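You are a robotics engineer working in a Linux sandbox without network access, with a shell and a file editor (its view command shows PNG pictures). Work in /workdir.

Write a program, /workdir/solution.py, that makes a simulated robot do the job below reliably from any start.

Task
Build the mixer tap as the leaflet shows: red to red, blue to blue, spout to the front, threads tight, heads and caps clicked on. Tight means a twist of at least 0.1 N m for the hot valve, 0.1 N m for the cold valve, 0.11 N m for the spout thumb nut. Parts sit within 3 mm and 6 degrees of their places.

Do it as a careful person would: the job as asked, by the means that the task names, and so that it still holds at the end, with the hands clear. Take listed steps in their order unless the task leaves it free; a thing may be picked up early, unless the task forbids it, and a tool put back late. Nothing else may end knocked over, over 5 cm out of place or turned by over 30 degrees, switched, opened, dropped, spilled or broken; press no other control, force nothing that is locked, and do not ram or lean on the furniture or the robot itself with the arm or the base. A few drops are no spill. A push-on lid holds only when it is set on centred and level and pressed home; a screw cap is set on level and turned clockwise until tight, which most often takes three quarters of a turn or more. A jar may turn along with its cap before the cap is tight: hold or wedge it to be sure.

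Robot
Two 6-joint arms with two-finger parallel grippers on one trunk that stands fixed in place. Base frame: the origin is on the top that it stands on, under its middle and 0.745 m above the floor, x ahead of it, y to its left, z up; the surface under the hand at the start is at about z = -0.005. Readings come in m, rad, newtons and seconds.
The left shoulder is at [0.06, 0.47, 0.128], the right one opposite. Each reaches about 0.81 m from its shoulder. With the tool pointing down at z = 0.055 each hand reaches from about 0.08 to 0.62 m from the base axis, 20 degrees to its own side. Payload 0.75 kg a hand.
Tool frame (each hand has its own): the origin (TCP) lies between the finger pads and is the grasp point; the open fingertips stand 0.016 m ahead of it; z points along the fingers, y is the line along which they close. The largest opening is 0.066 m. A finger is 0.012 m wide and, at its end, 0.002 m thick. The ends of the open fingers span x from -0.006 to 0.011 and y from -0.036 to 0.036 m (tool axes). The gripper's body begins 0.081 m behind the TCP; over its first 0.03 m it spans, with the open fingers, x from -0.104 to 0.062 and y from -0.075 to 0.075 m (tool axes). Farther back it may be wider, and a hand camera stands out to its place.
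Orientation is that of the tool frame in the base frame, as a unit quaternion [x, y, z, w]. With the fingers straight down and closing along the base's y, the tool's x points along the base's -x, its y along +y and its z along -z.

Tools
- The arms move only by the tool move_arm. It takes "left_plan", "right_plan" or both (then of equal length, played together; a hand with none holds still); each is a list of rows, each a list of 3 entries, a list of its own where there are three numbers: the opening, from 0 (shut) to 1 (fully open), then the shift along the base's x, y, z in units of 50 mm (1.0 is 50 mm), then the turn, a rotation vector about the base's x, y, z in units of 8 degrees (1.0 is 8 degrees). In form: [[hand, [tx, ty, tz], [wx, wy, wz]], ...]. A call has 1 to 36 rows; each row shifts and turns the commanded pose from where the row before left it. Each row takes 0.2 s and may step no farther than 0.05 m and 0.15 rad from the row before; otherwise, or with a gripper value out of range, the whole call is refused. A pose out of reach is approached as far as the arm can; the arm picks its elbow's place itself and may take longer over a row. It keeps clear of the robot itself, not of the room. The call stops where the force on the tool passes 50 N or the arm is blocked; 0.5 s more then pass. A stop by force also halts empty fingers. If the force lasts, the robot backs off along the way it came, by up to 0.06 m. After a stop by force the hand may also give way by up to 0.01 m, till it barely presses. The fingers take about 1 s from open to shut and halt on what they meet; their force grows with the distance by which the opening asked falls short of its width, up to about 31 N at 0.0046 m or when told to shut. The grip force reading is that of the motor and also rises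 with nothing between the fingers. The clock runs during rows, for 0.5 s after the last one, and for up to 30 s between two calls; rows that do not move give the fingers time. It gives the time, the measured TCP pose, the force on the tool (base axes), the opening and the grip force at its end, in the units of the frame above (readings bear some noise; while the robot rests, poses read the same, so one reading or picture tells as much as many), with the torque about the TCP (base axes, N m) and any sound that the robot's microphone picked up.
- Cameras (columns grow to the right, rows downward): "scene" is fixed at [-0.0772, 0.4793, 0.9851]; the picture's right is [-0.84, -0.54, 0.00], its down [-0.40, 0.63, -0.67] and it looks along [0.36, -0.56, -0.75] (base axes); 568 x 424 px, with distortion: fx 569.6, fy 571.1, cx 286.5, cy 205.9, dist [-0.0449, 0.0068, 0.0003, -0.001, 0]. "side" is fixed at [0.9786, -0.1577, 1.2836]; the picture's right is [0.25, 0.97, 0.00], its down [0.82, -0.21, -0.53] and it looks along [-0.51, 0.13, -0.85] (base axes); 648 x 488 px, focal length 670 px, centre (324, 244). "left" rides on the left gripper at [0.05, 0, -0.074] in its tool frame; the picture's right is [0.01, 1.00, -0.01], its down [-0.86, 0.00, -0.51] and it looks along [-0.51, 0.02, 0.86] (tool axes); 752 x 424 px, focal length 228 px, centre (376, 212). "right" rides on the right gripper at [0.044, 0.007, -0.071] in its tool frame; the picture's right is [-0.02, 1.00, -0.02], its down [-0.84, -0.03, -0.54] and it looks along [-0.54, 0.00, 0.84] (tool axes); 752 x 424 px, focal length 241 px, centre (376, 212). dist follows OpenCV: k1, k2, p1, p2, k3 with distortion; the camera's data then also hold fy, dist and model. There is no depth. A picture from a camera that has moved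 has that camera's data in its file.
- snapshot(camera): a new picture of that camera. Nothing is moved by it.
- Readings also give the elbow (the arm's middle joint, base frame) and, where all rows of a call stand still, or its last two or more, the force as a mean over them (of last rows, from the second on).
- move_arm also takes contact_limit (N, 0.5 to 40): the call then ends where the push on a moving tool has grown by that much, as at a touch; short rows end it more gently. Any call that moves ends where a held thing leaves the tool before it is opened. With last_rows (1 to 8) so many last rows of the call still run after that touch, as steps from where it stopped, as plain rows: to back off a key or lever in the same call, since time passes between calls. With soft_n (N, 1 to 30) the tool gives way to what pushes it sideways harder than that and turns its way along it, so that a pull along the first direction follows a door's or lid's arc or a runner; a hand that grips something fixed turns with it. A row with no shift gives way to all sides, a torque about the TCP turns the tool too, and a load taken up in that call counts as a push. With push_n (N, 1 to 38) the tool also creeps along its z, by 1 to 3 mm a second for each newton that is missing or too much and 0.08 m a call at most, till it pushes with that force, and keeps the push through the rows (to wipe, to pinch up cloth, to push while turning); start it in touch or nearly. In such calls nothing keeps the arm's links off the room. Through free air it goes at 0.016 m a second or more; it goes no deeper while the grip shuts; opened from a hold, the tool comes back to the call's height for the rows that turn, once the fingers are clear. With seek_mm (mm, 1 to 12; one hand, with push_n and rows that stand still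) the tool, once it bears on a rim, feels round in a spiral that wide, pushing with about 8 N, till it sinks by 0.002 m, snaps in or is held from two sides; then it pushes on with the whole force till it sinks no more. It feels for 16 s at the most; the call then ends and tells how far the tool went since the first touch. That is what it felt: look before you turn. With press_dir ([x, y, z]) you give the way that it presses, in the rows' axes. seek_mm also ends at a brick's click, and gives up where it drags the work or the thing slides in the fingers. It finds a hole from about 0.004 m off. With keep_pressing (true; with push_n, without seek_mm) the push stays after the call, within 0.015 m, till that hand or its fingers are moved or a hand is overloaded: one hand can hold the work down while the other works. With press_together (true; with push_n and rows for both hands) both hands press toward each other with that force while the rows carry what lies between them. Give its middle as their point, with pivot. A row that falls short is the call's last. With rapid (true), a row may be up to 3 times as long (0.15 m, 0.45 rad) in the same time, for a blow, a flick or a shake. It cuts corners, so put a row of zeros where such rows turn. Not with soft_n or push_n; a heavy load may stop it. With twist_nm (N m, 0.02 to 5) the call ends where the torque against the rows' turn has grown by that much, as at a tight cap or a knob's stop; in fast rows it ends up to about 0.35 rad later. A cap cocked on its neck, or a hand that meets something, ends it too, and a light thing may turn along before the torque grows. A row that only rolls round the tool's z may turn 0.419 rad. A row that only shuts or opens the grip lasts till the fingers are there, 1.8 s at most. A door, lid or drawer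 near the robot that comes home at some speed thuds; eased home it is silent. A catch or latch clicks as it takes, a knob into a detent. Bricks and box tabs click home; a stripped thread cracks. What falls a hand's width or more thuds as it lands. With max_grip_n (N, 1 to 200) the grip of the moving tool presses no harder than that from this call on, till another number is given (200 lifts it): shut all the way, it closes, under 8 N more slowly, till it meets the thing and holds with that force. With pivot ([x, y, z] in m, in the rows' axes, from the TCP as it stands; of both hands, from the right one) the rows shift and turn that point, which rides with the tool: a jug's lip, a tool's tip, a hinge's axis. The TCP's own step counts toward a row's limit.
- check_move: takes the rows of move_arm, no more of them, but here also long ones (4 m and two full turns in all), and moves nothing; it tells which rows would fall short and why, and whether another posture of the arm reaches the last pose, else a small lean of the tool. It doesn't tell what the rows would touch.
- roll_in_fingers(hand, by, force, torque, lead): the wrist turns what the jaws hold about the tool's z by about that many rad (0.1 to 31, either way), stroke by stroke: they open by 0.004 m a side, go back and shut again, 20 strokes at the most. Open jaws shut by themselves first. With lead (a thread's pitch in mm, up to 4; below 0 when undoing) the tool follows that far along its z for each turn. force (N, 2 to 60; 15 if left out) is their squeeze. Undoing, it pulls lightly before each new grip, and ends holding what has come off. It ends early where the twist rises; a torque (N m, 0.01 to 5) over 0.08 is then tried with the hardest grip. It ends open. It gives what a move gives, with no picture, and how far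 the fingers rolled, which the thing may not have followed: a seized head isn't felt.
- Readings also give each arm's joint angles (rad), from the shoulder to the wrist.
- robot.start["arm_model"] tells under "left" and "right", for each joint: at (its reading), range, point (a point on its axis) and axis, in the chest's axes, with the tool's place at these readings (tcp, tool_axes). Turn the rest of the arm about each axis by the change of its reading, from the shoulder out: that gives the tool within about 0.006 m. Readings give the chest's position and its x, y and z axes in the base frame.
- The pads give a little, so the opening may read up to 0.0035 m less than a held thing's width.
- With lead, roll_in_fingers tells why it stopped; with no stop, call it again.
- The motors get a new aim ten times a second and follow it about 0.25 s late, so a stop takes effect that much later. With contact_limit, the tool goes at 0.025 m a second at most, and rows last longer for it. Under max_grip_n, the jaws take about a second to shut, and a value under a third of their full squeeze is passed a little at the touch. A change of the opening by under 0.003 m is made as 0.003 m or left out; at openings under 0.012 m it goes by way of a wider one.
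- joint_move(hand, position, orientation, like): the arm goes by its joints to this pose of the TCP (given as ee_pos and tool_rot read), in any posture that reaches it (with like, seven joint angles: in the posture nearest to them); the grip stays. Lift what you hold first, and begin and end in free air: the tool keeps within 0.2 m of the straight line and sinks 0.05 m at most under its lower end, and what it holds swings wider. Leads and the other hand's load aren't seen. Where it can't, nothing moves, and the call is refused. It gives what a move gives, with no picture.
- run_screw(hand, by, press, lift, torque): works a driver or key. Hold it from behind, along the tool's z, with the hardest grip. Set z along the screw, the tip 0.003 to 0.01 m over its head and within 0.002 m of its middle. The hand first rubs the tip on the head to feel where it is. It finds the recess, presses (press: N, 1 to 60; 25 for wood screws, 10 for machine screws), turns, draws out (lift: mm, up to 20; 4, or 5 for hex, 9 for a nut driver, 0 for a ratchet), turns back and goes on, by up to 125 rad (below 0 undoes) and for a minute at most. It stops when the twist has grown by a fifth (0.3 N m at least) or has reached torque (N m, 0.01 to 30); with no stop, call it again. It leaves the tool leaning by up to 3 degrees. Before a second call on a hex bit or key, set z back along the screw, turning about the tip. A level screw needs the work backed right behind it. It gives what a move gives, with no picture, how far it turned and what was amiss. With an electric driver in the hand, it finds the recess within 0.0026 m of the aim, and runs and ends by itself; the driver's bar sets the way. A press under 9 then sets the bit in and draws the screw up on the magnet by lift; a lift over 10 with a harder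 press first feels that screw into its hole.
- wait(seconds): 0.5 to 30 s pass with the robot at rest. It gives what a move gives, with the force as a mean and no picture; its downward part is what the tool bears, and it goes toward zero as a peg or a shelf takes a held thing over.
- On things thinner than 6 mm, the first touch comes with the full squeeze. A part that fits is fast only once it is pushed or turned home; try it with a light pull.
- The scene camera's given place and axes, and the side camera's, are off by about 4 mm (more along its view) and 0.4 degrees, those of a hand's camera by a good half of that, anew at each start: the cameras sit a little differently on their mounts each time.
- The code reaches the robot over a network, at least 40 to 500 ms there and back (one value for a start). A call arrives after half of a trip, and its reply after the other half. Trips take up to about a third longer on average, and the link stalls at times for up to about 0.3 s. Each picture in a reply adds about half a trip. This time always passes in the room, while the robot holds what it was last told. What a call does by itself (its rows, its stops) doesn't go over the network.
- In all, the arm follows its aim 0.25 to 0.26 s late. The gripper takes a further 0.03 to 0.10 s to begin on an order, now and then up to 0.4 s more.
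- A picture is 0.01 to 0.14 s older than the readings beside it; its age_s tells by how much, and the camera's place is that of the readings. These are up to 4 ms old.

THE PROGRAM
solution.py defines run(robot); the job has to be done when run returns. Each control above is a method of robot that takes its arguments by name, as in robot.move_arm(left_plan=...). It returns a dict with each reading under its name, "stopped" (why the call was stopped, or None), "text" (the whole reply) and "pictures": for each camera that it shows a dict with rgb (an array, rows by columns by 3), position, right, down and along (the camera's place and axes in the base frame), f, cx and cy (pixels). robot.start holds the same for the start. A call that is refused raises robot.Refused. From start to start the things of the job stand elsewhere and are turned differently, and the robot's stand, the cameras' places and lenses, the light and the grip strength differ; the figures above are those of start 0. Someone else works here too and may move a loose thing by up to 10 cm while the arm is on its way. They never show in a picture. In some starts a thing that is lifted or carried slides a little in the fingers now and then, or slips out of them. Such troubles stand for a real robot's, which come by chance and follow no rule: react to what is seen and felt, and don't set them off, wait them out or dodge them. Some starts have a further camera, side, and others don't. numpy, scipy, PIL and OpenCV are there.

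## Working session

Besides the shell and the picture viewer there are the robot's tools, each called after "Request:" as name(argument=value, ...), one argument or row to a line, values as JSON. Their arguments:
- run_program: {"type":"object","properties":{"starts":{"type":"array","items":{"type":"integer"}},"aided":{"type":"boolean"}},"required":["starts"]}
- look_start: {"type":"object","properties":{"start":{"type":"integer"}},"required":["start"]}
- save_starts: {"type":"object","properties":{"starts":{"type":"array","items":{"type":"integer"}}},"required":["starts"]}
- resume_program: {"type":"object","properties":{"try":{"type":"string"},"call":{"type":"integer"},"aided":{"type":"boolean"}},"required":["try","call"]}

Start 0 reads:
time_s: 0.0
left_ee_pos: [0.2997, 0.4694, 0.3232]
left_tool_rot: [0.002, 1.0, 0.001, -0.01]
left_wrist_force: [0.7, -0.7, 0.0]
left_ft_torque: [0.0, 0.02, 0.02]
left_opening: 0.066
left_gripper_force: 0.1
left_joint angles: [0.005, -0.333, 0.0, 1.592, -0.002, 1.902, 0.0]
left_elbow: [0.0181, 0.4699, 0.431]
right_ee_pos: [0.2817, -0.3097, 0.3378]
right_tool_rot: [-0.001, 1.0, -0.006, -0.008]
right_wrist_force: [0.8, 0.0, 0.2]
right_ft_torque: [-0.01, -0.04, 0.02]
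right_opening: 0.066
right_gripper_force: 0.0
right_joint angles: [0.625, -0.209, 0.0, 1.426, 0.0, 1.944, 0.623]
right_elbow: [0.057, -0.472, 0.434]
chest position: [-0.0001, -0.0, 0.128]
chest axes: [[1.0, 0.0003, 0.0], [-0.0003, 1.0, 0.0], [0.0, 0.0, 1.0]]
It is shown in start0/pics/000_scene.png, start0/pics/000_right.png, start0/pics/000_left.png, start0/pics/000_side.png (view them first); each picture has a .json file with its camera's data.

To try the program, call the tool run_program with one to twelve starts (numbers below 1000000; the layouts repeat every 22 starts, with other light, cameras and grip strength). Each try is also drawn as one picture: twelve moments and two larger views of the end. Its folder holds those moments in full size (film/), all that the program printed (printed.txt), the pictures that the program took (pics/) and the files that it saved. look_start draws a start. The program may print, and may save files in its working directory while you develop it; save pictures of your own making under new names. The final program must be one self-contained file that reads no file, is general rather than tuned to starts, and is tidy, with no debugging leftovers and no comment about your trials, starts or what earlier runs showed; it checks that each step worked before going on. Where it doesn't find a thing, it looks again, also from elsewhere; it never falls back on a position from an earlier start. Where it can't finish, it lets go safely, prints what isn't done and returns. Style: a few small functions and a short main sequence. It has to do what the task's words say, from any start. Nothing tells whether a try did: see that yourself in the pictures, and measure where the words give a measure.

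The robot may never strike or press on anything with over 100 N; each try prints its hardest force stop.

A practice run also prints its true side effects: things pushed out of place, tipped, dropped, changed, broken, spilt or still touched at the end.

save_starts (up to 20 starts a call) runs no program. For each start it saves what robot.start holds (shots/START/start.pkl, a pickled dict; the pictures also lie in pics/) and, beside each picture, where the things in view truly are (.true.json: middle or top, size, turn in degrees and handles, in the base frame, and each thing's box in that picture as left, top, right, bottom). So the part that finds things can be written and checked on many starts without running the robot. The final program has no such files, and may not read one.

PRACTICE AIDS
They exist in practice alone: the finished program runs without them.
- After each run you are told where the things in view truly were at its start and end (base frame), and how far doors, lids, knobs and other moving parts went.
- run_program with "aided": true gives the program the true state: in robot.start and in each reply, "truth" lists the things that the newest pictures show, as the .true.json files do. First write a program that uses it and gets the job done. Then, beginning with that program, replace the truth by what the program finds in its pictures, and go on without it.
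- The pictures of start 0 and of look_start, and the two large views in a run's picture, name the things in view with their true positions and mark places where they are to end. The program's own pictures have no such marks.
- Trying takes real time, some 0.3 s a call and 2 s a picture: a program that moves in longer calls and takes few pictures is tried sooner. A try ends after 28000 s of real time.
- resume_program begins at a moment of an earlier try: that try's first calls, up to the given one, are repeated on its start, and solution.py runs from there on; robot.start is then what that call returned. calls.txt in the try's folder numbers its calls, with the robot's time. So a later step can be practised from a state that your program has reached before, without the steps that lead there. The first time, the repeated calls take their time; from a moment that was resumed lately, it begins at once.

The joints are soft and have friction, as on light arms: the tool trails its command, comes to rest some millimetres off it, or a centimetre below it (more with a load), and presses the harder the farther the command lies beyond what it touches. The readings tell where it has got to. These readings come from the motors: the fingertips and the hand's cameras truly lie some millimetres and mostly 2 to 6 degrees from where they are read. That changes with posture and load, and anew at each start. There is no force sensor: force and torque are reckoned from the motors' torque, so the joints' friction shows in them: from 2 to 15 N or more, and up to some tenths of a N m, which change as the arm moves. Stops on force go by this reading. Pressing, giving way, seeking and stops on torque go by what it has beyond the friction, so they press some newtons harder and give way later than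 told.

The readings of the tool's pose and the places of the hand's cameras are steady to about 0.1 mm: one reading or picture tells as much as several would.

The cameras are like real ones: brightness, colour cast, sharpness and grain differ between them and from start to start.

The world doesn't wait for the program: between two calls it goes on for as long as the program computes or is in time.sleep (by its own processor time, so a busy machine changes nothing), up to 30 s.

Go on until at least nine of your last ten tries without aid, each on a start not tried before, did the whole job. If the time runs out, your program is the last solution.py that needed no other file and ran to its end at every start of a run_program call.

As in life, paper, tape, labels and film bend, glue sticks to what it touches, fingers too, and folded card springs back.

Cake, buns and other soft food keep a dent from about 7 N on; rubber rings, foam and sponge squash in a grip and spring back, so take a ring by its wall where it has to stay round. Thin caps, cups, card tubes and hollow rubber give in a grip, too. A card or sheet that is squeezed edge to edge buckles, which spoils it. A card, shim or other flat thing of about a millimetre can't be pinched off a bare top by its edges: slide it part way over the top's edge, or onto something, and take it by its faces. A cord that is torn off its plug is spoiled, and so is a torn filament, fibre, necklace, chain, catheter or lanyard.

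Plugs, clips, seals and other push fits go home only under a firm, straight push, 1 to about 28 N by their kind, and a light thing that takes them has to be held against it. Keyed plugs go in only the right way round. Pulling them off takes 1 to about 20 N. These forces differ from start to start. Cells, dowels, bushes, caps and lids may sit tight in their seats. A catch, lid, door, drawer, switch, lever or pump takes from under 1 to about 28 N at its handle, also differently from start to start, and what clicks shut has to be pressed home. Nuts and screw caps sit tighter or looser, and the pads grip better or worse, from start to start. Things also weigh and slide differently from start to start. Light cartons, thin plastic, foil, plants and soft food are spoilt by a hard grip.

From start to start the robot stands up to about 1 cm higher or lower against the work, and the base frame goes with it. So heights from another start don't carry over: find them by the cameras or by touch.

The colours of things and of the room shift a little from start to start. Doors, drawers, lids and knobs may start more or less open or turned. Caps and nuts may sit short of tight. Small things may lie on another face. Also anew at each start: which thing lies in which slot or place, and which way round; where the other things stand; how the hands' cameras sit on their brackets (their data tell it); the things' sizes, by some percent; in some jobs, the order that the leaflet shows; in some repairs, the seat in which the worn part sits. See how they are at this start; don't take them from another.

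```bash
cd /workdir; ls -laR . | head -50; for f in start0/pics/*.json; do echo $f; cat $f; echo; done; nproc; free -g; python3 -V
```

```text
.:
total 16
drwxr-xr-x  4 agent agent 4096 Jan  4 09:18 .
drwxr-xr-x 22 root  root  4096 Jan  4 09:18 ..
drwxr-xr-x  2 agent agent 4096 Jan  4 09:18 pics
drwxr-xr-x  3 agent agent 4096 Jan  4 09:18 start0

./pics:
total 8
drwxr-xr-x 2 agent agent 4096 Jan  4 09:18 .
drwxr-xr-x 4 agent agent 4096 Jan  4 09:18 ..

./start0:
total 12
drwxr-xr-x 3 agent agent 4096 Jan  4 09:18 .
drwxr-xr-x 4 agent agent 4096 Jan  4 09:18 ..
drwxr-xr-x 2 agent agent 4096 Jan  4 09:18 pics

./start0/pics:
total 1876
drwxr-xr-x 2 agent agent   4096 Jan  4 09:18 .
drwxr-xr-x 3 agent agent   4096 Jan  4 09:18 ..
-rw-r--r-- 1 agent agent    196 Jan  1  1970 000_left.json
-rw-r--r-- 1 agent agent 507911 Jan  1  1970 000_left.png
-rw-r--r-- 1 agent agent    199 Jan  1  1970 000_right.json
-rw-r--r-- 1 agent agent 505573 Jan  1  1970 000_right.png
-rw-r--r-- 1 agent agent    278 Jan  1  1970 000_scene.json
-rw-r--r-- 1 agent agent 379633 Jan  1  1970 000_scene.png
-rw-r--r-- 1 agent agent    195 Jan  1  1970 000_side.json
-rw-r--r-- 1 agent agent 491595 Jan  1  1970 000_side.png
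start0/pics/000_left.json
{"position": [0.2514, 0.4691, 0.3975], "right": [-0.0078, 0.9999, 0.0132], "down": [0.872, 0.0004, 0.4894], "along": [0.4893, 0.0153, -0.872], "f": 227.9, "cx": 376.0, "cy": 212.0, "age_s": 0.036}
start0/pics/000_right.json
{"position": [0.2388, -0.3014, 0.409], "right": [0.0212, 0.9998, 0.0052], "down": [0.8519, -0.0208, 0.5232], "along": [0.5232, -0.0067, -0.8523], "f": 241.3, "cx": 376.0, "cy": 212.0, "age_s": 0.031}
start0/pics/000_scene.json
{"position": [-0.0772, 0.4793, 0.9851], "right": [-0.8423, -0.5391, 0.0], "down": [-0.4024, 0.6288, -0.6654], "along": [0.3587, -0.5604, -0.7465], "f": 569.6, "cx": 286.5, "cy": 205.9, "fy": 571.1, "dist": [-0.0449, 0.0068, 0.0003, -0.001, 0], "model": "radial", "age_s": 0.028}
start0/pics/000_side.json
{"position": [0.9786, -0.1577, 1.2836], "right": [0.2497, 0.9683, 0.0], "down": [0.8212, -0.2117, -0.53], "along": [-0.5132, 0.1323, -0.848], "f": 670.4, "cx": 324.0, "cy": 244.0, "age_s": 0.013}
2
               total        used        free      shared  buff/cache   available
Mem:               3           0           3           0           0           3
Swap:              0           0           0
Python 3.13.15
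```

View /workdir/start0/pics/000_scene.png

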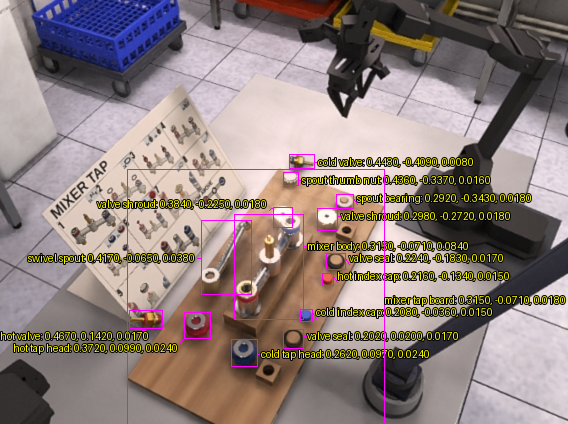

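View /workdir/start0/pics/000_right.png

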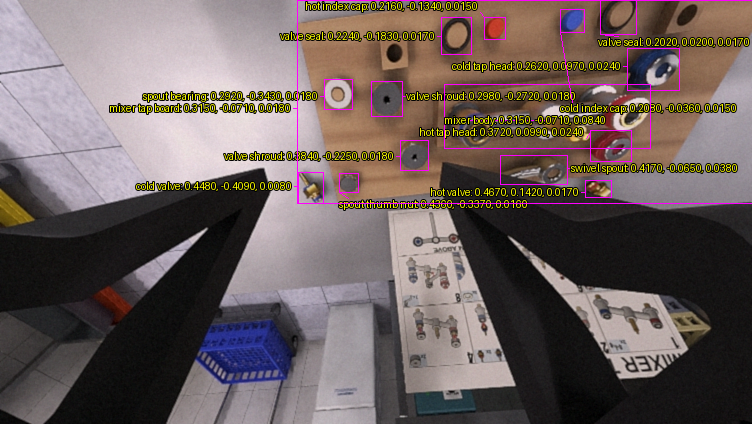

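View /workdir/start0/pics/000_left.png

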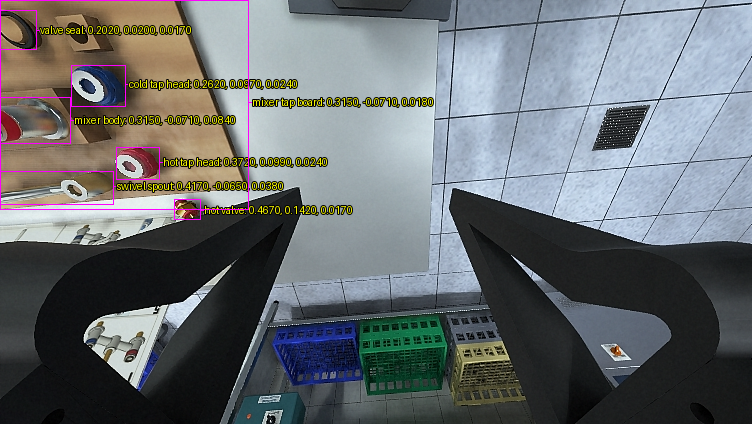

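View /workdir/start0/pics/000_side.png

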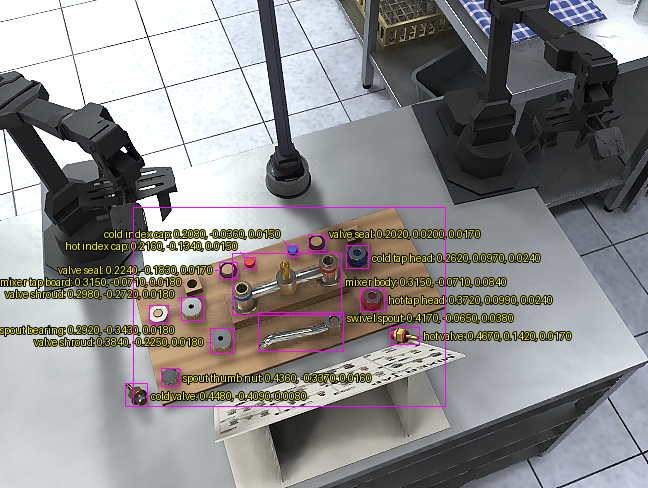

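Request:
save_starts(
  starts=[0,1,2,3,4,5,6,7,8,9,10,11],
)

```text
shots/0: start.pkl, pics/000_scene.true.json, pics/000_right.true.json, pics/000_left.true.json, pics/000_side.true.json
shots/1: start.pkl, pics/000_scene.true.json, pics/000_right.true.json, pics/000_left.true.json, pics/000_side.true.json
shots/2: start.pkl, pics/000_scene.true.json, pics/000_right.true.json, pics/000_left.true.json, pics/000_side.true.json
shots/3: start.pkl, pics/000_scene.true.json, pics/000_right.true.json, pics/000_left.true.json, pics/000_side.true.json
shots/4: start.pkl, pics/000_scene.true.json, pics/000_right.true.json, pics/000_left.true.json, pics/000_side.true.json
shots/5: start.pkl, pics/000_scene.true.json, pics/000_right.true.json, pics/000_left.true.json, pics/000_side.true.json
shots/6: start.pkl, pics/000_scene.true.json, pics/000_right.true.json, pics/000_left.true.json, pics/000_side.true.json
shots/7: start.pkl, pics/000_scene.true.json, pics/000_right.true.json, pics/000_left.true.json, pics/000_side.true.json
shots/8: start.pkl, pics/000_scene.true.json, pics/000_right.true.json, pics/000_left.true.json, pics/000_side.true.json
shots/9: start.pkl, pics/000_scene.true.json, pics/000_right.true.json, pics/000_left.true.json, pics/000_side.true.json
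shots/10: start.pkl, pics/000_scene.true.json, pics/000_right.true.json, pics/000_left.true.json, pics/000_side.true.json
shots/11: start.pkl, pics/000_scene.true.json, pics/000_right.true.json, pics/000_left.true.json, pics/000_side.true.json
```

```bash
cd /workdir; ls -R shots | head -40; cat shots/0/pics/*scene.true.json; pip list 2>/dev/null
```

```text
shots:
0
1
10
11
2
3
4
5
6
7
8
9

shots/0:
pics
start.pkl

shots/0/pics:
000_left.json
000_left.png
000_left.true.json
000_right.json
000_right.png
000_right.true.json
000_scene.json
000_scene.png
000_scene.true.json
000_side.json
000_side.png
000_side.true.json

shots/1:
pics
start.pkl

shots/1/pics:
000_left.json
000_left.png
000_left.true.json
{"time_s": 0.0, "things": [{"name": "valve seal", "centre": [0.202, 0.02, 0.017], "size": [0.039, 0.039, 0.004], "yaw": 78.0, "tilt": 0, "foot_top_z": [0.015, 0.019], "box": [283, 329, 303, 348]}, {"name": "valve shroud", "centre": [0.384, -0.225, 0.018], "size": [0.044, 0.044, 0.023], "yaw": 87.0, "tilt": 0, "foot_top_z": [0.007, 0.03], "box": [273, 207, 292, 227]}, {"name": "valve seal", "centre": [0.224, -0.183, 0.017], "size": [0.039, 0.039, 0.004], "yaw": 91.0, "tilt": 0, "foot_top_z": [0.015, 0.019], "box": [326, 253, 345, 269]}, {"name": "valve shroud", "centre": [0.298, -0.272, 0.018], "size": [0.044, 0.044, 0.023], "yaw": 48.0, "tilt": 0, "foot_top_z": [0.007, 0.03], "box": [317, 208, 337, 230]}, {"name": "spout bearing", "centre": [0.292, -0.343, 0.018], "size": [0.039, 0.039, 0.005], "yaw": -91.0, "tilt": 0, "foot_top_z": [0.015, 0.021], "box": [336, 194, 353, 208]}, {"name": "swivel spout", "centre": [0.417, -0.065, 0.038], "size": [0.037, 0.179, 0.067], "yaw": 6.0, "tilt": 2, "foot_top_z": [0.001, 0.076], "box": [201, 220, 251, 294]}, {"name": "hot valve", "centre":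 [0.467, 0.142, 0.017], "size": [0.034, 0.034, 0.061], "yaw": 30.0, "tilt": 62, "foot_top_z": [-0.015, 0.049], "box": [129, 310, 162, 328]}, {"name": "hot tap head", "centre": [0.372, 0.099, 0.024], "size": [0.049, 0.049, 0.033], "yaw": -82.0, "tilt": 0, "foot_top_z": [0.007, 0.04], "box": [184, 312, 210, 338]}, {"name": "hot index cap", "centre": [0.216, -0.134, 0.015], "size": [0.023, 0.023, 0.015], "yaw": 103.0, "tilt": 0, "foot_top_z": [0.007, 0.023], "box": [322, 273, 333, 285]}, {"name": "cold valve", "centre": [0.448, -0.409, 0.008], "size": [0.034, 0.034, 0.061], "yaw": -82.0, "tilt": 105, "foot_top_z": [-0.022, 0.038], "box": [289, 154, 314, 168]}, {"name": "cold tap head", "centre": [0.262, 0.097, 0.024], "size": [0.049, 0.049, 0.033], "yaw": 21.0, "tilt": 0, "foot_top_z": [0.007, 0.04], "box": [231, 339, 257, 366]}, {"name": "cold index cap", "centre": [0.208, -0.036, 0.015], "size": [0.023, 0.023, 0.015], "yaw": 125.0, "tilt": 0, "foot_top_z": [0.007, 0.023], "box": [300, 309, 312, 321]}, {"name": "spout thumb nut", "centre": [0.436, -0.337, 0.016], "size": [0.035, 0.035, 0.018], "yaw": 59.0, "tilt": 0, "foot_top_z": [0.007, 0.026], "box": [283, 172, 298, 185]}, {"name": "mixer body", "centre": [0.315, -0.071, 0.084], "size": [0.239, 0.055, 0.145], "yaw": -84.0, "tilt": 0, "foot_top_z": [0.011, 0.157], "box": [234, 214, 303, 319]}, {"name": "mixer tap board", "centre": [0.315, -0.071, 0.018], "size": [0.614, 0.276, 0.047], "yaw": -84.0, "tilt": 0, "foot_top_z": [-0.005, 0.042], "box": [127, 169, 384, 429]}]}
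```

Request:
save_starts(
  starts=[12,13,14,15,16,17,18,19,20,21],
)

```text
shots/12: start.pkl, pics/000_scene.true.json, pics/000_right.true.json, pics/000_left.true.json, pics/000_side.true.json
shots/13: start.pkl, pics/000_scene.true.json, pics/000_right.true.json, pics/000_left.true.json, pics/000_side.true.json
shots/14: start.pkl, pics/000_scene.true.json, pics/000_right.true.json, pics/000_left.true.json, pics/000_side.true.json
shots/15: start.pkl, pics/000_scene.true.json, pics/000_right.true.json, pics/000_left.true.json, pics/000_side.true.json
shots/16: start.pkl, pics/000_scene.true.json, pics/000_right.true.json, pics/000_left.true.json, pics/000_side.true.json
shots/17: start.pkl, pics/000_scene.true.json, pics/000_right.true.json, pics/000_left.true.json, pics/000_side.true.json
shots/18: start.pkl, pics/000_scene.true.json, pics/000_right.true.json, pics/000_left.true.json, pics/000_side.true.json
shots/19: start.pkl, pics/000_scene.true.json, pics/000_right.true.json, pics/000_left.true.json, pics/000_side.true.json
shots/20: start.pkl, pics/000_scene.true.json, pics/000_right.true.json, pics/000_left.true.json, pics/000_side.true.json
shots/21: start.pkl, pics/000_scene.true.json, pics/000_right.true.json, pics/000_left.true.json, pics/000_side.true.json
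```

```bash
cd /workdir; cat > /tmp/a.py <<'E'
import pickle,json,numpy as np,cv2,glob
s=pickle.load(open('shots/0/start.pkl','rb'))
for k,v in s.items():
    if k!='pictures': print(k,':',v)
for k,v in s['pictures'].items(): print(k,{a:b for a,b in v.items() if a!='rgb'})
import scipy,PIL;print(cv2.__version__,scipy.__version__,np.__version__)
E
python3 /tmp/a.py; python3 -c "import torch"; python3 -c "import sklearn"; python3 -c "import numba"; python3 -c "import matplotlib"; which gcc cc g++; python3 -c "import sys,os;[print(p,os.listdir(p)) for p in sys.path if 'site' in p]"; lscpu | head -40
```

```text
stopped : None
text : time_s: 0.0
left_ee_pos: [0.2997, 0.4694, 0.3232]
left_tool_rot: [0.002, 1.0, 0.001, -0.01]
left_wrist_force: [0.7, -0.7, 0.0]
left_ft_torque: [0.0, 0.02, 0.02]
left_opening: 0.066
left_gripper_force: 0.1
left_joint angles: [0.005, -0.333, 0.0, 1.592, -0.002, 1.902, 0.0]
left_elbow: [0.0181, 0.4699, 0.431]
right_ee_pos: [0.2817, -0.3097, 0.3378]
right_tool_rot: [-0.001, 1.0, -0.006, -0.008]
right_wrist_force: [0.8, 0.0, 0.2]
right_ft_torque: [-0.01, -0.04, 0.02]
right_opening: 0.066
right_gripper_force: 0.0
right_joint angles: [0.625, -0.209, 0.0, 1.426, 0.0, 1.944, 0.623]
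right_elbow: [0.057, -0.472, 0.434]
chest position: [-0.0001, -0.0, 0.128]
chest axes: [[1.0, 0.0003, 0.0], [-0.0003, 1.0, 0.0], [0.0, 0.0, 1.0]]
time_s : 0.0
left_ee_pos : [0.2997, 0.4694, 0.3232]
left_tool_rot : [0.002, 1.0, 0.001, -0.01]
left_wrist_force : [0.7, -0.7, 0.0]
left_ft_torque : [0.0, 0.02, 0.02]
left_opening : 0.066
left_gripper_force : 0.1
left_joint angles : [0.005, -0.333, 0.0, 1.592, -0.002, 1.902, 0.0]
left_elbow : [0.0181, 0.4699, 0.431]
right_ee_pos : [0.2817, -0.3097, 0.3378]
right_tool_rot : [-0.001, 1.0, -0.006, -0.008]
right_wrist_force : [0.8, 0.0, 0.2]
right_ft_torque : [-0.01, -0.04, 0.02]
right_opening : 0.066
right_gripper_force : 0.0
right_joint angles : [0.625, -0.209, 0.0, 1.426, 0.0, 1.944, 0.623]
right_elbow : [0.057, -0.472, 0.434]
chest position : [-0.0001, -0.0, 0.128]
chest axes : [[1.0, 0.0003, 0.0], [-0.0003, 1.0, 0.0], [0.0, 0.0, 1.0]]
arm_model : {'left': {'at': [0.00454, -0.33318, 0.00017, 1.59261, -0.00192, 1.90189, -0.00035], 'range': [[-3.05433, 3.05433], [-1.81514, 1.22173], [0.0, 0.0], [0.03491, 3.10669], [-3.05433, 3.05433], [-1.8326, 2.19911], [-3.05433, 3.05433]], 'point': [[0.06, 0.47, -0.048], [0.06, 0.47, 0.0], [0.06, 0.47, 0.0], [0.0181, 0.4702, 0.303], [0.2085, 0.4693, 0.3643], [0.3037, 0.4689, 0.395], [0.3016, 0.4691, 0.2902]], 'axis': [[0.0, 0.0, -1.0], [0.0045, 1.0, 0.0], [0.0, 0.0, 0.0], [0.0045, 1.0, 0.0], [-0.9519, 0.0043, -0.3065], [0.0039, 1.0, 0.0019], [0.0196, -0.002, 0.9998]], 'slides': [False, False, False, False, False, False, False], 'tcp': [0.2998, 0.4693, 0.1953], 'tool_axes': [[-0.9998, 0.0034, 0.0189], [0.0035, 1.0, 0.0019], [-0.0188, 0.002, -0.9998]]}, 'right': {'at': [0.62553, -0.20874, 0.0, 1.42611, 0.0, 1.94499, 0.62326], 'range': [[-3.05433, 3.05433], [-1.81514, 1.22173], [0.0, 0.0], [0.03491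, 3.10669], [-3.05433, 3.05433], [-1.8326, 2.19911], [-3.05433, 3.05433]], 'point': [[0.06, -0.47, -0.048], [0.06, -0.47, 0.0], [0.06, -0.47, 0.0], [0.0568, -0.4723, 0.3059], [0.2089, -0.3624, 0.3751], [0.285, -0.3075, 0.4097], [0.2832, -0.3088, 0.305]], 'axis': [[0.0, 0.0, 1.0], [-0.5855, 0.8106, 0.0], [0.0, 0.0, 0.0], [-0.5855, 0.8106, 0.0], [0.7606, 0.5494, 0.3461], [-0.5855, 0.8106, 0.0], [-0.0169, -0.0122, -0.9998]], 'slides': [False, False, False, False, False, False, False], 'tcp': [0.2817, -0.3099, 0.21], 'tool_axes': [[-0.9999, -0.0014, 0.0161], [-0.0016, 0.9999, -0.0122], [-0.0161, -0.0122, -0.9998]]}}
scene {'position': array([-0.0772,  0.4793,  0.9851]), 'right': array([-0.8423, -0.5391,  0.    ]), 'down': array([-0.4024,  0.6288, -0.6654]), 'along': array([ 0.3587, -0.5604, -0.7465]), 'f': 569.6, 'cx': 286.5, 'cy': 205.9, 'fy': 571.1, 'dist': array([-0.0449,  0.0068,  0.0003, -0.001 ,  0.    ]), 'model': 'radial', 'age_s': 0.028}
right {'position': array([ 0.2388, -0.3014,  0.409 ]), 'right': array([0.0212, 0.9998, 0.0052]), 'down': array([ 0.8519, -0.0208,  0.5232]), 'along': array([ 0.5232, -0.0067, -0.8523]), 'f': 241.3, 'cx': 376.0, 'cy': 212.0, 'age_s': 0.031}
left {'position': array([0.2514, 0.4691, 0.3975]), 'right': array([-0.0078,  0.9999,  0.0132]), 'down': array([8.720e-01, 4.000e-04, 4.894e-01]), 'along': array([ 0.4893,  0.0153, -0.872 ]), 'f': 227.9, 'cx': 376.0, 'cy': 212.0, 'age_s': 0.036}
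side {'position': array([ 0.9786, -0.1577,  1.2836]), 'right': array([0.2497, 0.9683, 0.    ]), 'down': array([ 0.8212, -0.2117, -0.53  ]), 'along': array([-0.5132,  0.1323, -0.848 ]), 'f': 670.4, 'cx': 324.0, 'cy': 244.0, 'age_s': 0.013}
4.12.0 1.16.1 2.3.5
  File "<string>", line 1, in <module>
    import torch
ModuleNotFoundError: No module named 'torch'
Traceback (most recent call last):
  File "<string>", line 1, in <module>
    import sklearn
ModuleNotFoundError: No module named 'sklearn'
Traceback (most recent call last):
  File "<string>", line 1, in <module>
    import numba
ModuleNotFoundError: No module named 'numba'
Traceback (most recent call last):
  File "<string>", line 1, in <module>
    import matplotlib
ModuleNotFoundError: No module named 'matplotlib'
which: no gcc in (/usr/local/sbin:/usr/local/bin:/usr/sbin:/usr/bin:/sbin:/bin)
which: no cc in (/usr/local/sbin:/usr/local/bin:/usr/sbin:/usr/bin:/sbin:/bin)
which: no g++ in (/usr/local/sbin:/usr/local/bin:/usr/sbin:/usr/bin:/sbin:/bin)
bash: lscpu: command not found
```

```bash
cd /workdir; mkdir -p v dev; cat > /tmp/a.py <<'E'
import pickle,json,numpy as np,cv2,glob
ims=[]
for i in range(22):
    s=pickle.load(open(f'shots/{i}/start.pkl','rb'))
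    print('==',i,list(s['pictures']),s['left_ee_pos'],s['right_ee_pos'],s['pictures']['scene']['position'],s['pictures']['scene']['rgb'].shape,s['pictures']['scene']['f'], s['pictures'].get('side',{}).get('position'), [(s['pictures'][h]['f'],s['pictures'][h]['rgb'].shape,s['pictures'][h].get('dist')) for h in ('left','right')])
    t=json.load(open(f'shots/{i}/pics/000_scene.true.json'))
    for th in sorted(t['things'],key=lambda t:t['name']): print('   ',th['name'].ljust(16),th['centre'],th['size'],th['yaw'],th['tilt'],th['foot_top_z'])
    ims.append(cv2.resize(s['pictures']['scene']['rgb'][:,:,::-1],(568,424)))
ims+= [ims[0]*0]*2
for k in range(4):
    cv2.imwrite(f'v/sc{k}.png',np.vstack([np.hstack(ims[k*6+j*3:k*6+j*3+3]) for j in range(2)]))
E
python3 /tmp/a.py > /tmp/out.txt; grep == /tmp/out.txt; head -82 /tmp/out.txt | tail -66
```

```text
== 0 ['scene', 'right', 'left', 'side'] [0.2997, 0.4694, 0.3232] [0.2817, -0.3097, 0.3378] [-0.0772  0.4793  0.9851] (424, 568, 3) 569.6 [ 0.9786 -0.1577  1.2836] [(227.9, (424, 752, 3), None), (241.3, (424, 752, 3), None)]
== 1 ['scene', 'right', 'left', 'side'] [0.3004, 0.4695, 0.3235] [0.3287, -0.4889, 0.3391] [-0.266   0.6069  0.8851] (424, 568, 3) 531.1 [-0.5446  1.081   1.3952] [(228.5, (424, 752, 3), None), (199.9, (424, 752, 3), None)]
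== 2 ['scene', 'right', 'left', 'side'] [0.2853, 0.0472, 0.2775] [0.2921, -0.199, 0.3047] [0.9316 0.394  1.0491] (424, 568, 3) 575.3 [-0.0773  0.0682  0.9765] [(205.0, (424, 752, 3), None), (236.8, (424, 752, 3), None)]
== 3 ['scene', 'right', 'left', 'side'] [0.3968, 0.4715, 0.2992] [0.3202, -0.3739, 0.3061] [-0.2838  0.8267  1.0973] (424, 568, 3) 552.9 [0.8133 0.4146 0.8582] [(228.6, (424, 752, 3), None), (199.9, (424, 752, 3), None)]
== 4 ['scene', 'right', 'left', 'side'] [0.3959, 0.4684, 0.2871] [0.3283, -0.4331, 0.2939] [-0.0637  0.5026  0.9641] (424, 568, 3) 567.2 [-0.124  -0.4475  0.964 ] [(206.6, (424, 752, 3), None), (219.7, (424, 752, 3), None)]
== 5 ['scene', 'right', 'left', 'side'] [0.2998, 0.4712, 0.3169] [0.3597, -0.41, 0.3223] [-0.1415 -0.4146  0.9776] (424, 568, 3) 569.6 [-0.0302  0.5927  0.9363] [(242.3, (424, 752, 3), None), (203.1, (424, 752, 3), None)]
== 6 ['scene', 'right', 'left', 'side'] [0.3002, 0.4692, 0.3239] [0.2656, -0.3947, 0.3365] [-0.3238  0.5629  0.8525] (424, 568, 3) 476.7 [-0.5341 -1.2049  1.2567] [(194.7, (424, 752, 3), None), (210.6, (424, 752, 3), None)]
== 7 ['scene', 'right', 'left', 'side'] [0.2998, 0.4706, 0.3235] [0.3043, -0.2874, 0.338] [-0.2621  0.4877  0.8878] (424, 568, 3) 547.4 [-0.6124  0.8534  1.441 ] [(202.2, (424, 752, 3), None), (231.1, (424, 752, 3), None)]
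== 8 ['scene', 'right', 'left', 'side'] [0.2827, 0.0572, 0.272] [0.3308, -0.3205, 0.2732] [ 0.9105 -0.1579  0.8888] (424, 568, 3) 524.6 [-0.2274  0.6438  1.1443] [(241.6, (424, 752, 3), None), (199.8, (424, 752, 3), None)]
== 9 ['scene', 'right', 'left', 'side'] [0.3959, 0.4689, 0.2639] [0.2898, -0.3482, 0.2715] [-0.0384  0.6214  0.8786] (424, 568, 3) 549.0 [-0.2187 -0.4262  0.8801] [(241.1, (424, 752, 3), None), (212.0, (424, 752, 3), None)]
== 10 ['scene', 'right', 'left', 'side'] [0.2996, 0.4697, 0.312] [0.3088, -0.2828, 0.3177] [-0.2918  0.7823  1.1379] (424, 568, 3) 547.4 [0.8237 0.1488 0.8858] [(219.5, (424, 752, 3), None), (226.9, (424, 752, 3), None)]
== 11 ['scene', 'right', 'left', 'side'] [0.2999, 0.471, 0.3241] [0.3044, -0.4564, 0.3339] [-0.3575  0.5328  0.7924] (424, 568, 3) 547.4 [-0.88    1.06    1.0223] [(224.5, (424, 752, 3), None), (214.6, (424, 752, 3), None)]
== 12 ['scene', 'right', 'left', 'side'] [0.3962, 0.4694, 0.2999] [0.2837, -0.3079, 0.3069] [-0.2667  0.6441  0.6824] (424, 568, 3) 518.8 [-0.6982  1.1271  1.0606] [(222.8, (424, 752, 3), None), (235.3, (424, 752, 3), None)]
== 13 ['scene', 'right', 'left', 'side'] [0.3199, 0.1514, 0.2676] [0.3077, -0.1727, 0.269] [-0.2729  0.3259  0.7764] (424, 568, 3) 515.3 [ 0.6628 -0.1718  0.8689] [(205.5, (424, 752, 3), None), (221.3, (424, 752, 3), None)]
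== 14 ['scene', 'right', 'left', 'side'] [0.3003, 0.4697, 0.3237] [0.2757, -0.316, 0.3615] [-0.2143  0.5477  0.8323] (424, 568, 3) 575.3 [0.5042 0.6263 0.8322] [(215.5, (424, 752, 3), None), (220.7, (424, 752, 3), None)]
== 15 ['scene', 'right', 'left', 'side'] [0.2999, 0.4699, 0.3236] [0.266, -0.3238, 0.3516] [-0.3928 -0.3995  0.8463] (424, 568, 3) 457.5 [-0.1168  0.6069  0.9548] [(208.8, (424, 752, 3), None), (227.7, (424, 752, 3), None)]
== 16 ['scene', 'right', 'left', 'side'] [0.2824, 0.0582, 0.267] [0.3018, -0.1846, 0.2682] [-0.4469  0.7545  0.8222] (424, 568, 3) 575.3 [ 0.7969 -0.4486  0.6568] [(208.5, (424, 752, 3), None), (220.7, (424, 752, 3), None)]
== 17 ['scene', 'right', 'left', 'side'] [0.3956, 0.4682, 0.2658] [0.3345, -0.308, 0.272] [-0.3501  0.4675  0.8423] (424, 568, 3) 564.0 [-0.2141 -0.4609  0.8873] [(207.8, (424, 752, 3), None), (238.7, (424, 752, 3), None)]
== 18 ['scene', 'right', 'left', 'side'] [0.3959, 0.4686, 0.2708] [0.3597, -0.3504, 0.2773] [-0.2376  0.4508  0.9743] (424, 568, 3) 569.6 [-0.3962 -0.4974  1.2543] [(216.5, (424, 752, 3), None), (206.1, (424, 752, 3), None)]
== 19 ['scene', 'right', 'left', 'side'] [0.3, 0.4694, 0.3233] [0.3042, -0.3256, 0.3298] [-0.216   0.6865  1.2159] (424, 568, 3) 569.6 [-0.1058 -0.4172  0.9389] [(204.7, (424, 752, 3), None), (232.2, (424, 752, 3), None)]
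== 20 ['scene', 'right', 'left', 'side'] [0.3956, 0.4703, 0.2697] [0.3069, -0.2846, 0.2745] [-0.2991  0.6352  1.2007] (424, 568, 3) 569.6 [-0.0726 -0.7002  1.1948] [(195.3, (424, 752, 3), None), (211.1, (424, 752, 3), None)]
== 21 ['scene', 'right', 'left', 'side'] [0.2868, 0.0341, 0.2711] [0.2918, -0.1994, 0.2725] [ 0.863  -0.3022  0.8597] (424, 568, 3) 511.3 [-0.0993  0.2745  0.9215] [(222.3, (424, 752, 3), None), (203.8, (424, 752, 3), None)]
== 1 ['scene', 'right', 'left', 'side'] [0.3004, 0.4695, 0.3235] [0.3287, -0.4889, 0.3391] [-0.266   0.6069  0.8851] (424, 568, 3) 531.1 [-0.5446  1.081   1.3952] [(228.5, (424, 752, 3), None), (199.9, (424, 752, 3), None)]
    cold index cap   [0.099, -0.071, 0.011] [0.022, 0.022, 0.015] -60.0 0 [0.003, 0.018]
    cold tap head    [0.273, -0.237, 0.019] [0.049, 0.049, 0.032] 99.0 0 [0.003, 0.035]
    cold valve       [0.313, -0.352, 0.007] [0.033, 0.033, 0.061] -47.0 90 [-0.013, 0.027]
    hot index cap    [0.095, -0.02, 0.011] [0.022, 0.022, 0.015] -120.0 0 [0.003, 0.018]
    hot tap head     [0.272, 0.123, 0.019] [0.049, 0.049, 0.032] 130.0 0 [0.003, 0.035]
    hot valve        [0.125, 0.257, 0.016] [0.033, 0.033, 0.061] 110.0 104 [-0.014, 0.045]
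    spout bearing    [0.156, -0.302, 0.014] [0.039, 0.039, 0.005] 94.0 0 [0.011, 0.016]
    spout thumb nut  [0.099, -0.321, 0.012] [0.034, 0.034, 0.018] 27.0 0 [0.003, 0.021]
    swivel spout     [0.301, -0.038, 0.034] [0.037, 0.178, 0.066] 2.0 2 [-0.003, 0.071]
    valve seal       [0.095, 0.063, 0.013] [0.039, 0.039, 0.004] 101.0 0 [0.011, 0.015]
    valve seal       [0.101, -0.141, 0.013] [0.039, 0.039, 0.004] -89.0 0 [0.011, 0.015]
    valve shroud     [0.197, 0.138, 0.014] [0.044, 0.044, 0.022] -42.0 0 [0.003, 0.025]
    valve shroud     [0.181, -0.205, 0.014] [0.044, 0.044, 0.022] -106.0 0 [0.003, 0.025]
== 2 ['scene', 'right', 'left', 'side'] [0.2853, 0.0472, 0.2775] [0.2921, -0.199, 0.3047] [0.9316 0.394  1.0491] (424, 568, 3) 575.3 [-0.0773  0.0682  0.9765] [(205.0, (424, 752, 3), None), (236.8, (424, 752, 3), None)]
    cold index cap   [0.214, -0.04, 0.02] [0.023, 0.023, 0.016] 107.0 0 [0.012, 0.028]
    cold tap head    [0.297, 0.149, 0.029] [0.05, 0.05, 0.033] 113.0 0 [0.012, 0.045]
    cold valve       [0.196, -0.247, 0.025] [0.034, 0.034, 0.062] -31.0 105 [-0.005, 0.056]
    hot index cap    [0.235, 0.022, 0.02] [0.023, 0.023, 0.016] 21.0 0 [0.012, 0.028]
    hot tap head     [0.357, -0.209, 0.029] [0.05, 0.05, 0.033] 30.0 0 [0.012, 0.045]
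    hot valve        [0.215, 0.234, 0.025] [0.034, 0.034, 0.062] 170.0 105 [-0.005, 0.056]
    mixer body       [0.321, -0.017, 0.09] [0.242, 0.056, 0.147] -96.0 0 [0.016, 0.164]
    mixer tap board  [0.321, -0.017, 0.024] [0.622, 0.28, 0.048] -96.0 0 [0.0, 0.047]
    mixer tap leaflet [0.586, -0.06, 0.132] [0.42, 0.193, 0.265] -95.0 0 [0.0, 0.265]
    spout bearing    [0.242, -0.282, 0.023] [0.039, 0.039, 0.005] 87.0 0 [0.021, 0.026]
    spout thumb nut  [0.34, -0.295, 0.022] [0.035, 0.035, 0.019] -11.0 0 [0.012, 0.031]
    swivel spout     [0.424, -0.032, 0.044] [0.037, 0.182, 0.068] -5.0 2 [0.006, 0.082]
    valve seal       [0.228, 0.097, 0.023] [0.039, 0.039, 0.004] 66.0 0 [0.021, 0.025]
    valve seal       [0.207, -0.11, 0.023] [0.039, 0.039, 0.004] -78.0 0 [0.021, 0.025]
    valve shroud     [0.419, 0.101, 0.024] [0.045, 0.045, 0.023] 39.0 0 [0.012, 0.035]
    valve shroud     [0.278, -0.178, 0.024] [0.045, 0.045, 0.023] -121.0 0 [0.012, 0.035]
== 3 ['scene', 'right', 'left', 'side'] [0.3968, 0.4715, 0.2992] [0.3202, -0.3739, 0.3061] [-0.2838  0.8267  1.0973] (424, 568, 3) 552.9 [0.8133 0.4146 0.8582] [(228.6, (424, 752, 3), None), (199.9, (424, 752, 3), None)]
    cold index cap   [0.225, -0.124, 0.016] [0.021, 0.021, 0.014] 28.0 0 [0.009, 0.023]
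    cold tap head    [0.438, 0.055, 0.024] [0.046, 0.046, 0.031] -123.0 0 [0.009, 0.04]
    cold valve       [0.448, -0.357, 0.01] [0.032, 0.032, 0.058] -14.0 105 [-0.013, 0.032]
    hot index cap    [0.237, -0.058, 0.016] [0.021, 0.021, 0.014] -166.0 0 [0.009, 0.023]
    hot tap head     [0.407, -0.255, 0.024] [0.046, 0.046, 0.031] -116.0 0 [0.009, 0.04]
    hot valve        [0.207, 0.101, 0.013] [0.032, 0.032, 0.058] 88.0 90 [-0.006, 0.032]
    mixer body       [0.329, -0.084, 0.081] [0.224, 0.052, 0.136] -96.0 0 [0.013, 0.149]
    mixer tap board  [0.329, -0.084, 0.019] [0.575, 0.259, 0.044] -96.0 0 [-0.003, 0.042]
    mixer tap leaflet [0.594, -0.141, 0.13] [0.42, 0.193, 0.265] -97.0 0 [-0.003, 0.263]
    spout bearing    [0.254, -0.328, 0.019] [0.036, 0.036, 0.005] -81.0 0 [0.017, 0.021]
    spout thumb nut  [0.259, -0.398, 0.006] [0.033, 0.033, 0.017] -123.0 0 [-0.003, 0.015]
    swivel spout     [0.424, -0.099, 0.038] [0.035, 0.168, 0.063] -6.0 2 [0.003, 0.073]
    valve seal       [0.244, 0.022, 0.019] [0.036, 0.036, 0.004] -88.0 0 [0.017, 0.02]
    valve seal       [0.223, -0.168, 0.019] [0.036, 0.036, 0.004] 69.0 0 [0.017, 0.02]
    valve shroud     [0.316, 0.125, 0.019] [0.041, 0.041, 0.021] -26.0 0 [0.009, 0.03]
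    valve shroud     [0.296, -0.271, 0.019] [0.041, 0.041, 0.021] 9.0 0 [0.009, 0.03]
== 4 ['scene', 'right', 'left', 'side'] [0.3959, 0.4684, 0.2871] [0.3283, -0.4331, 0.2939] [-0.0637  0.5026  0.9641] (424, 568, 3) 567.2 [-0.124  -0.4475  0.964 ] [(206.6, (424, 752, 3), None), (219.7, (424, 752, 3), None)]
    cold index cap   [0.214, -0.029, 0.011] [0.021, 0.021, 0.015] -88.0 0 [0.003, 0.018]
    cold tap head    [0.419, -0.202, 0.019] [0.047, 0.047, 0.031] 12.0 0 [0.003, 0.034]
    cold valve       [0.403, -0.375, 0.004] [0.032, 0.032, 0.058] -77.0 105 [-0.019, 0.027]
    hot index cap    [0.222, -0.081, 0.011] [0.021, 0.021, 0.015] 12.0 0 [0.003, 0.018]
    hot tap head     [0.375, 0.126, 0.019] [0.047, 0.047, 0.031] -84.0 0 [0.003, 0.034]
    hot valve        [0.18, 0.172, 0.015] [0.032, 0.032, 0.058] 146.0 105 [-0.013, 0.044]
    mixer body       [0.32, -0.055, 0.076] [0.228, 0.053, 0.138] -86.0 0 [0.007, 0.145]
    spout bearing    [0.289, -0.312, 0.013] [0.037, 0.037, 0.005] 84.0 0 [0.011, 0.016]
    spout thumb nut  [0.291, -0.388, 0.0] [0.033, 0.033, 0.018] -151.0 0 [-0.008, 0.009]
    swivel spout     [0.417, -0.053, 0.033] [0.035, 0.171, 0.064] 4.0 2 [-0.002, 0.068]
    valve seal       [0.216, 0.036, 0.013] [0.037, 0.037, 0.004] -85.0 0 [0.011, 0.015]
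    valve seal       [0.229, -0.158, 0.013] [0.037, 0.037, 0.004] 80.0 0 [0.011, 0.015]
    valve shroud     [0.289, 0.111, 0.014] [0.042, 0.042, 0.021] 132.0 0 [0.003, 0.025]
    valve shroud     [0.316, -0.254, 0.014] [0.042, 0.042, 0.021] 98.0 0 [0.003, 0.025]
== 5 ['scene', 'right', 'left', 'side'] [0.2998, 0.4712, 0.3169] [0.3597, -0.41, 0.3223] [-0.1415 -0.4146  0.9776] (424, 568, 3) 569.6 [-0.0302  0.5927  0.9363] [(242.3, (424, 752, 3), None), (203.1, (424, 752, 3), None)]
    cold index cap   [0.246, -0.08, 0.018] [0.021, 0.021, 0.015] -11.0 0 [0.011, 0.026]
    cold tap head    [0.425, -0.206, 0.027] [0.046, 0.046, 0.031] -119.0 0 [0.011, 0.042]
```

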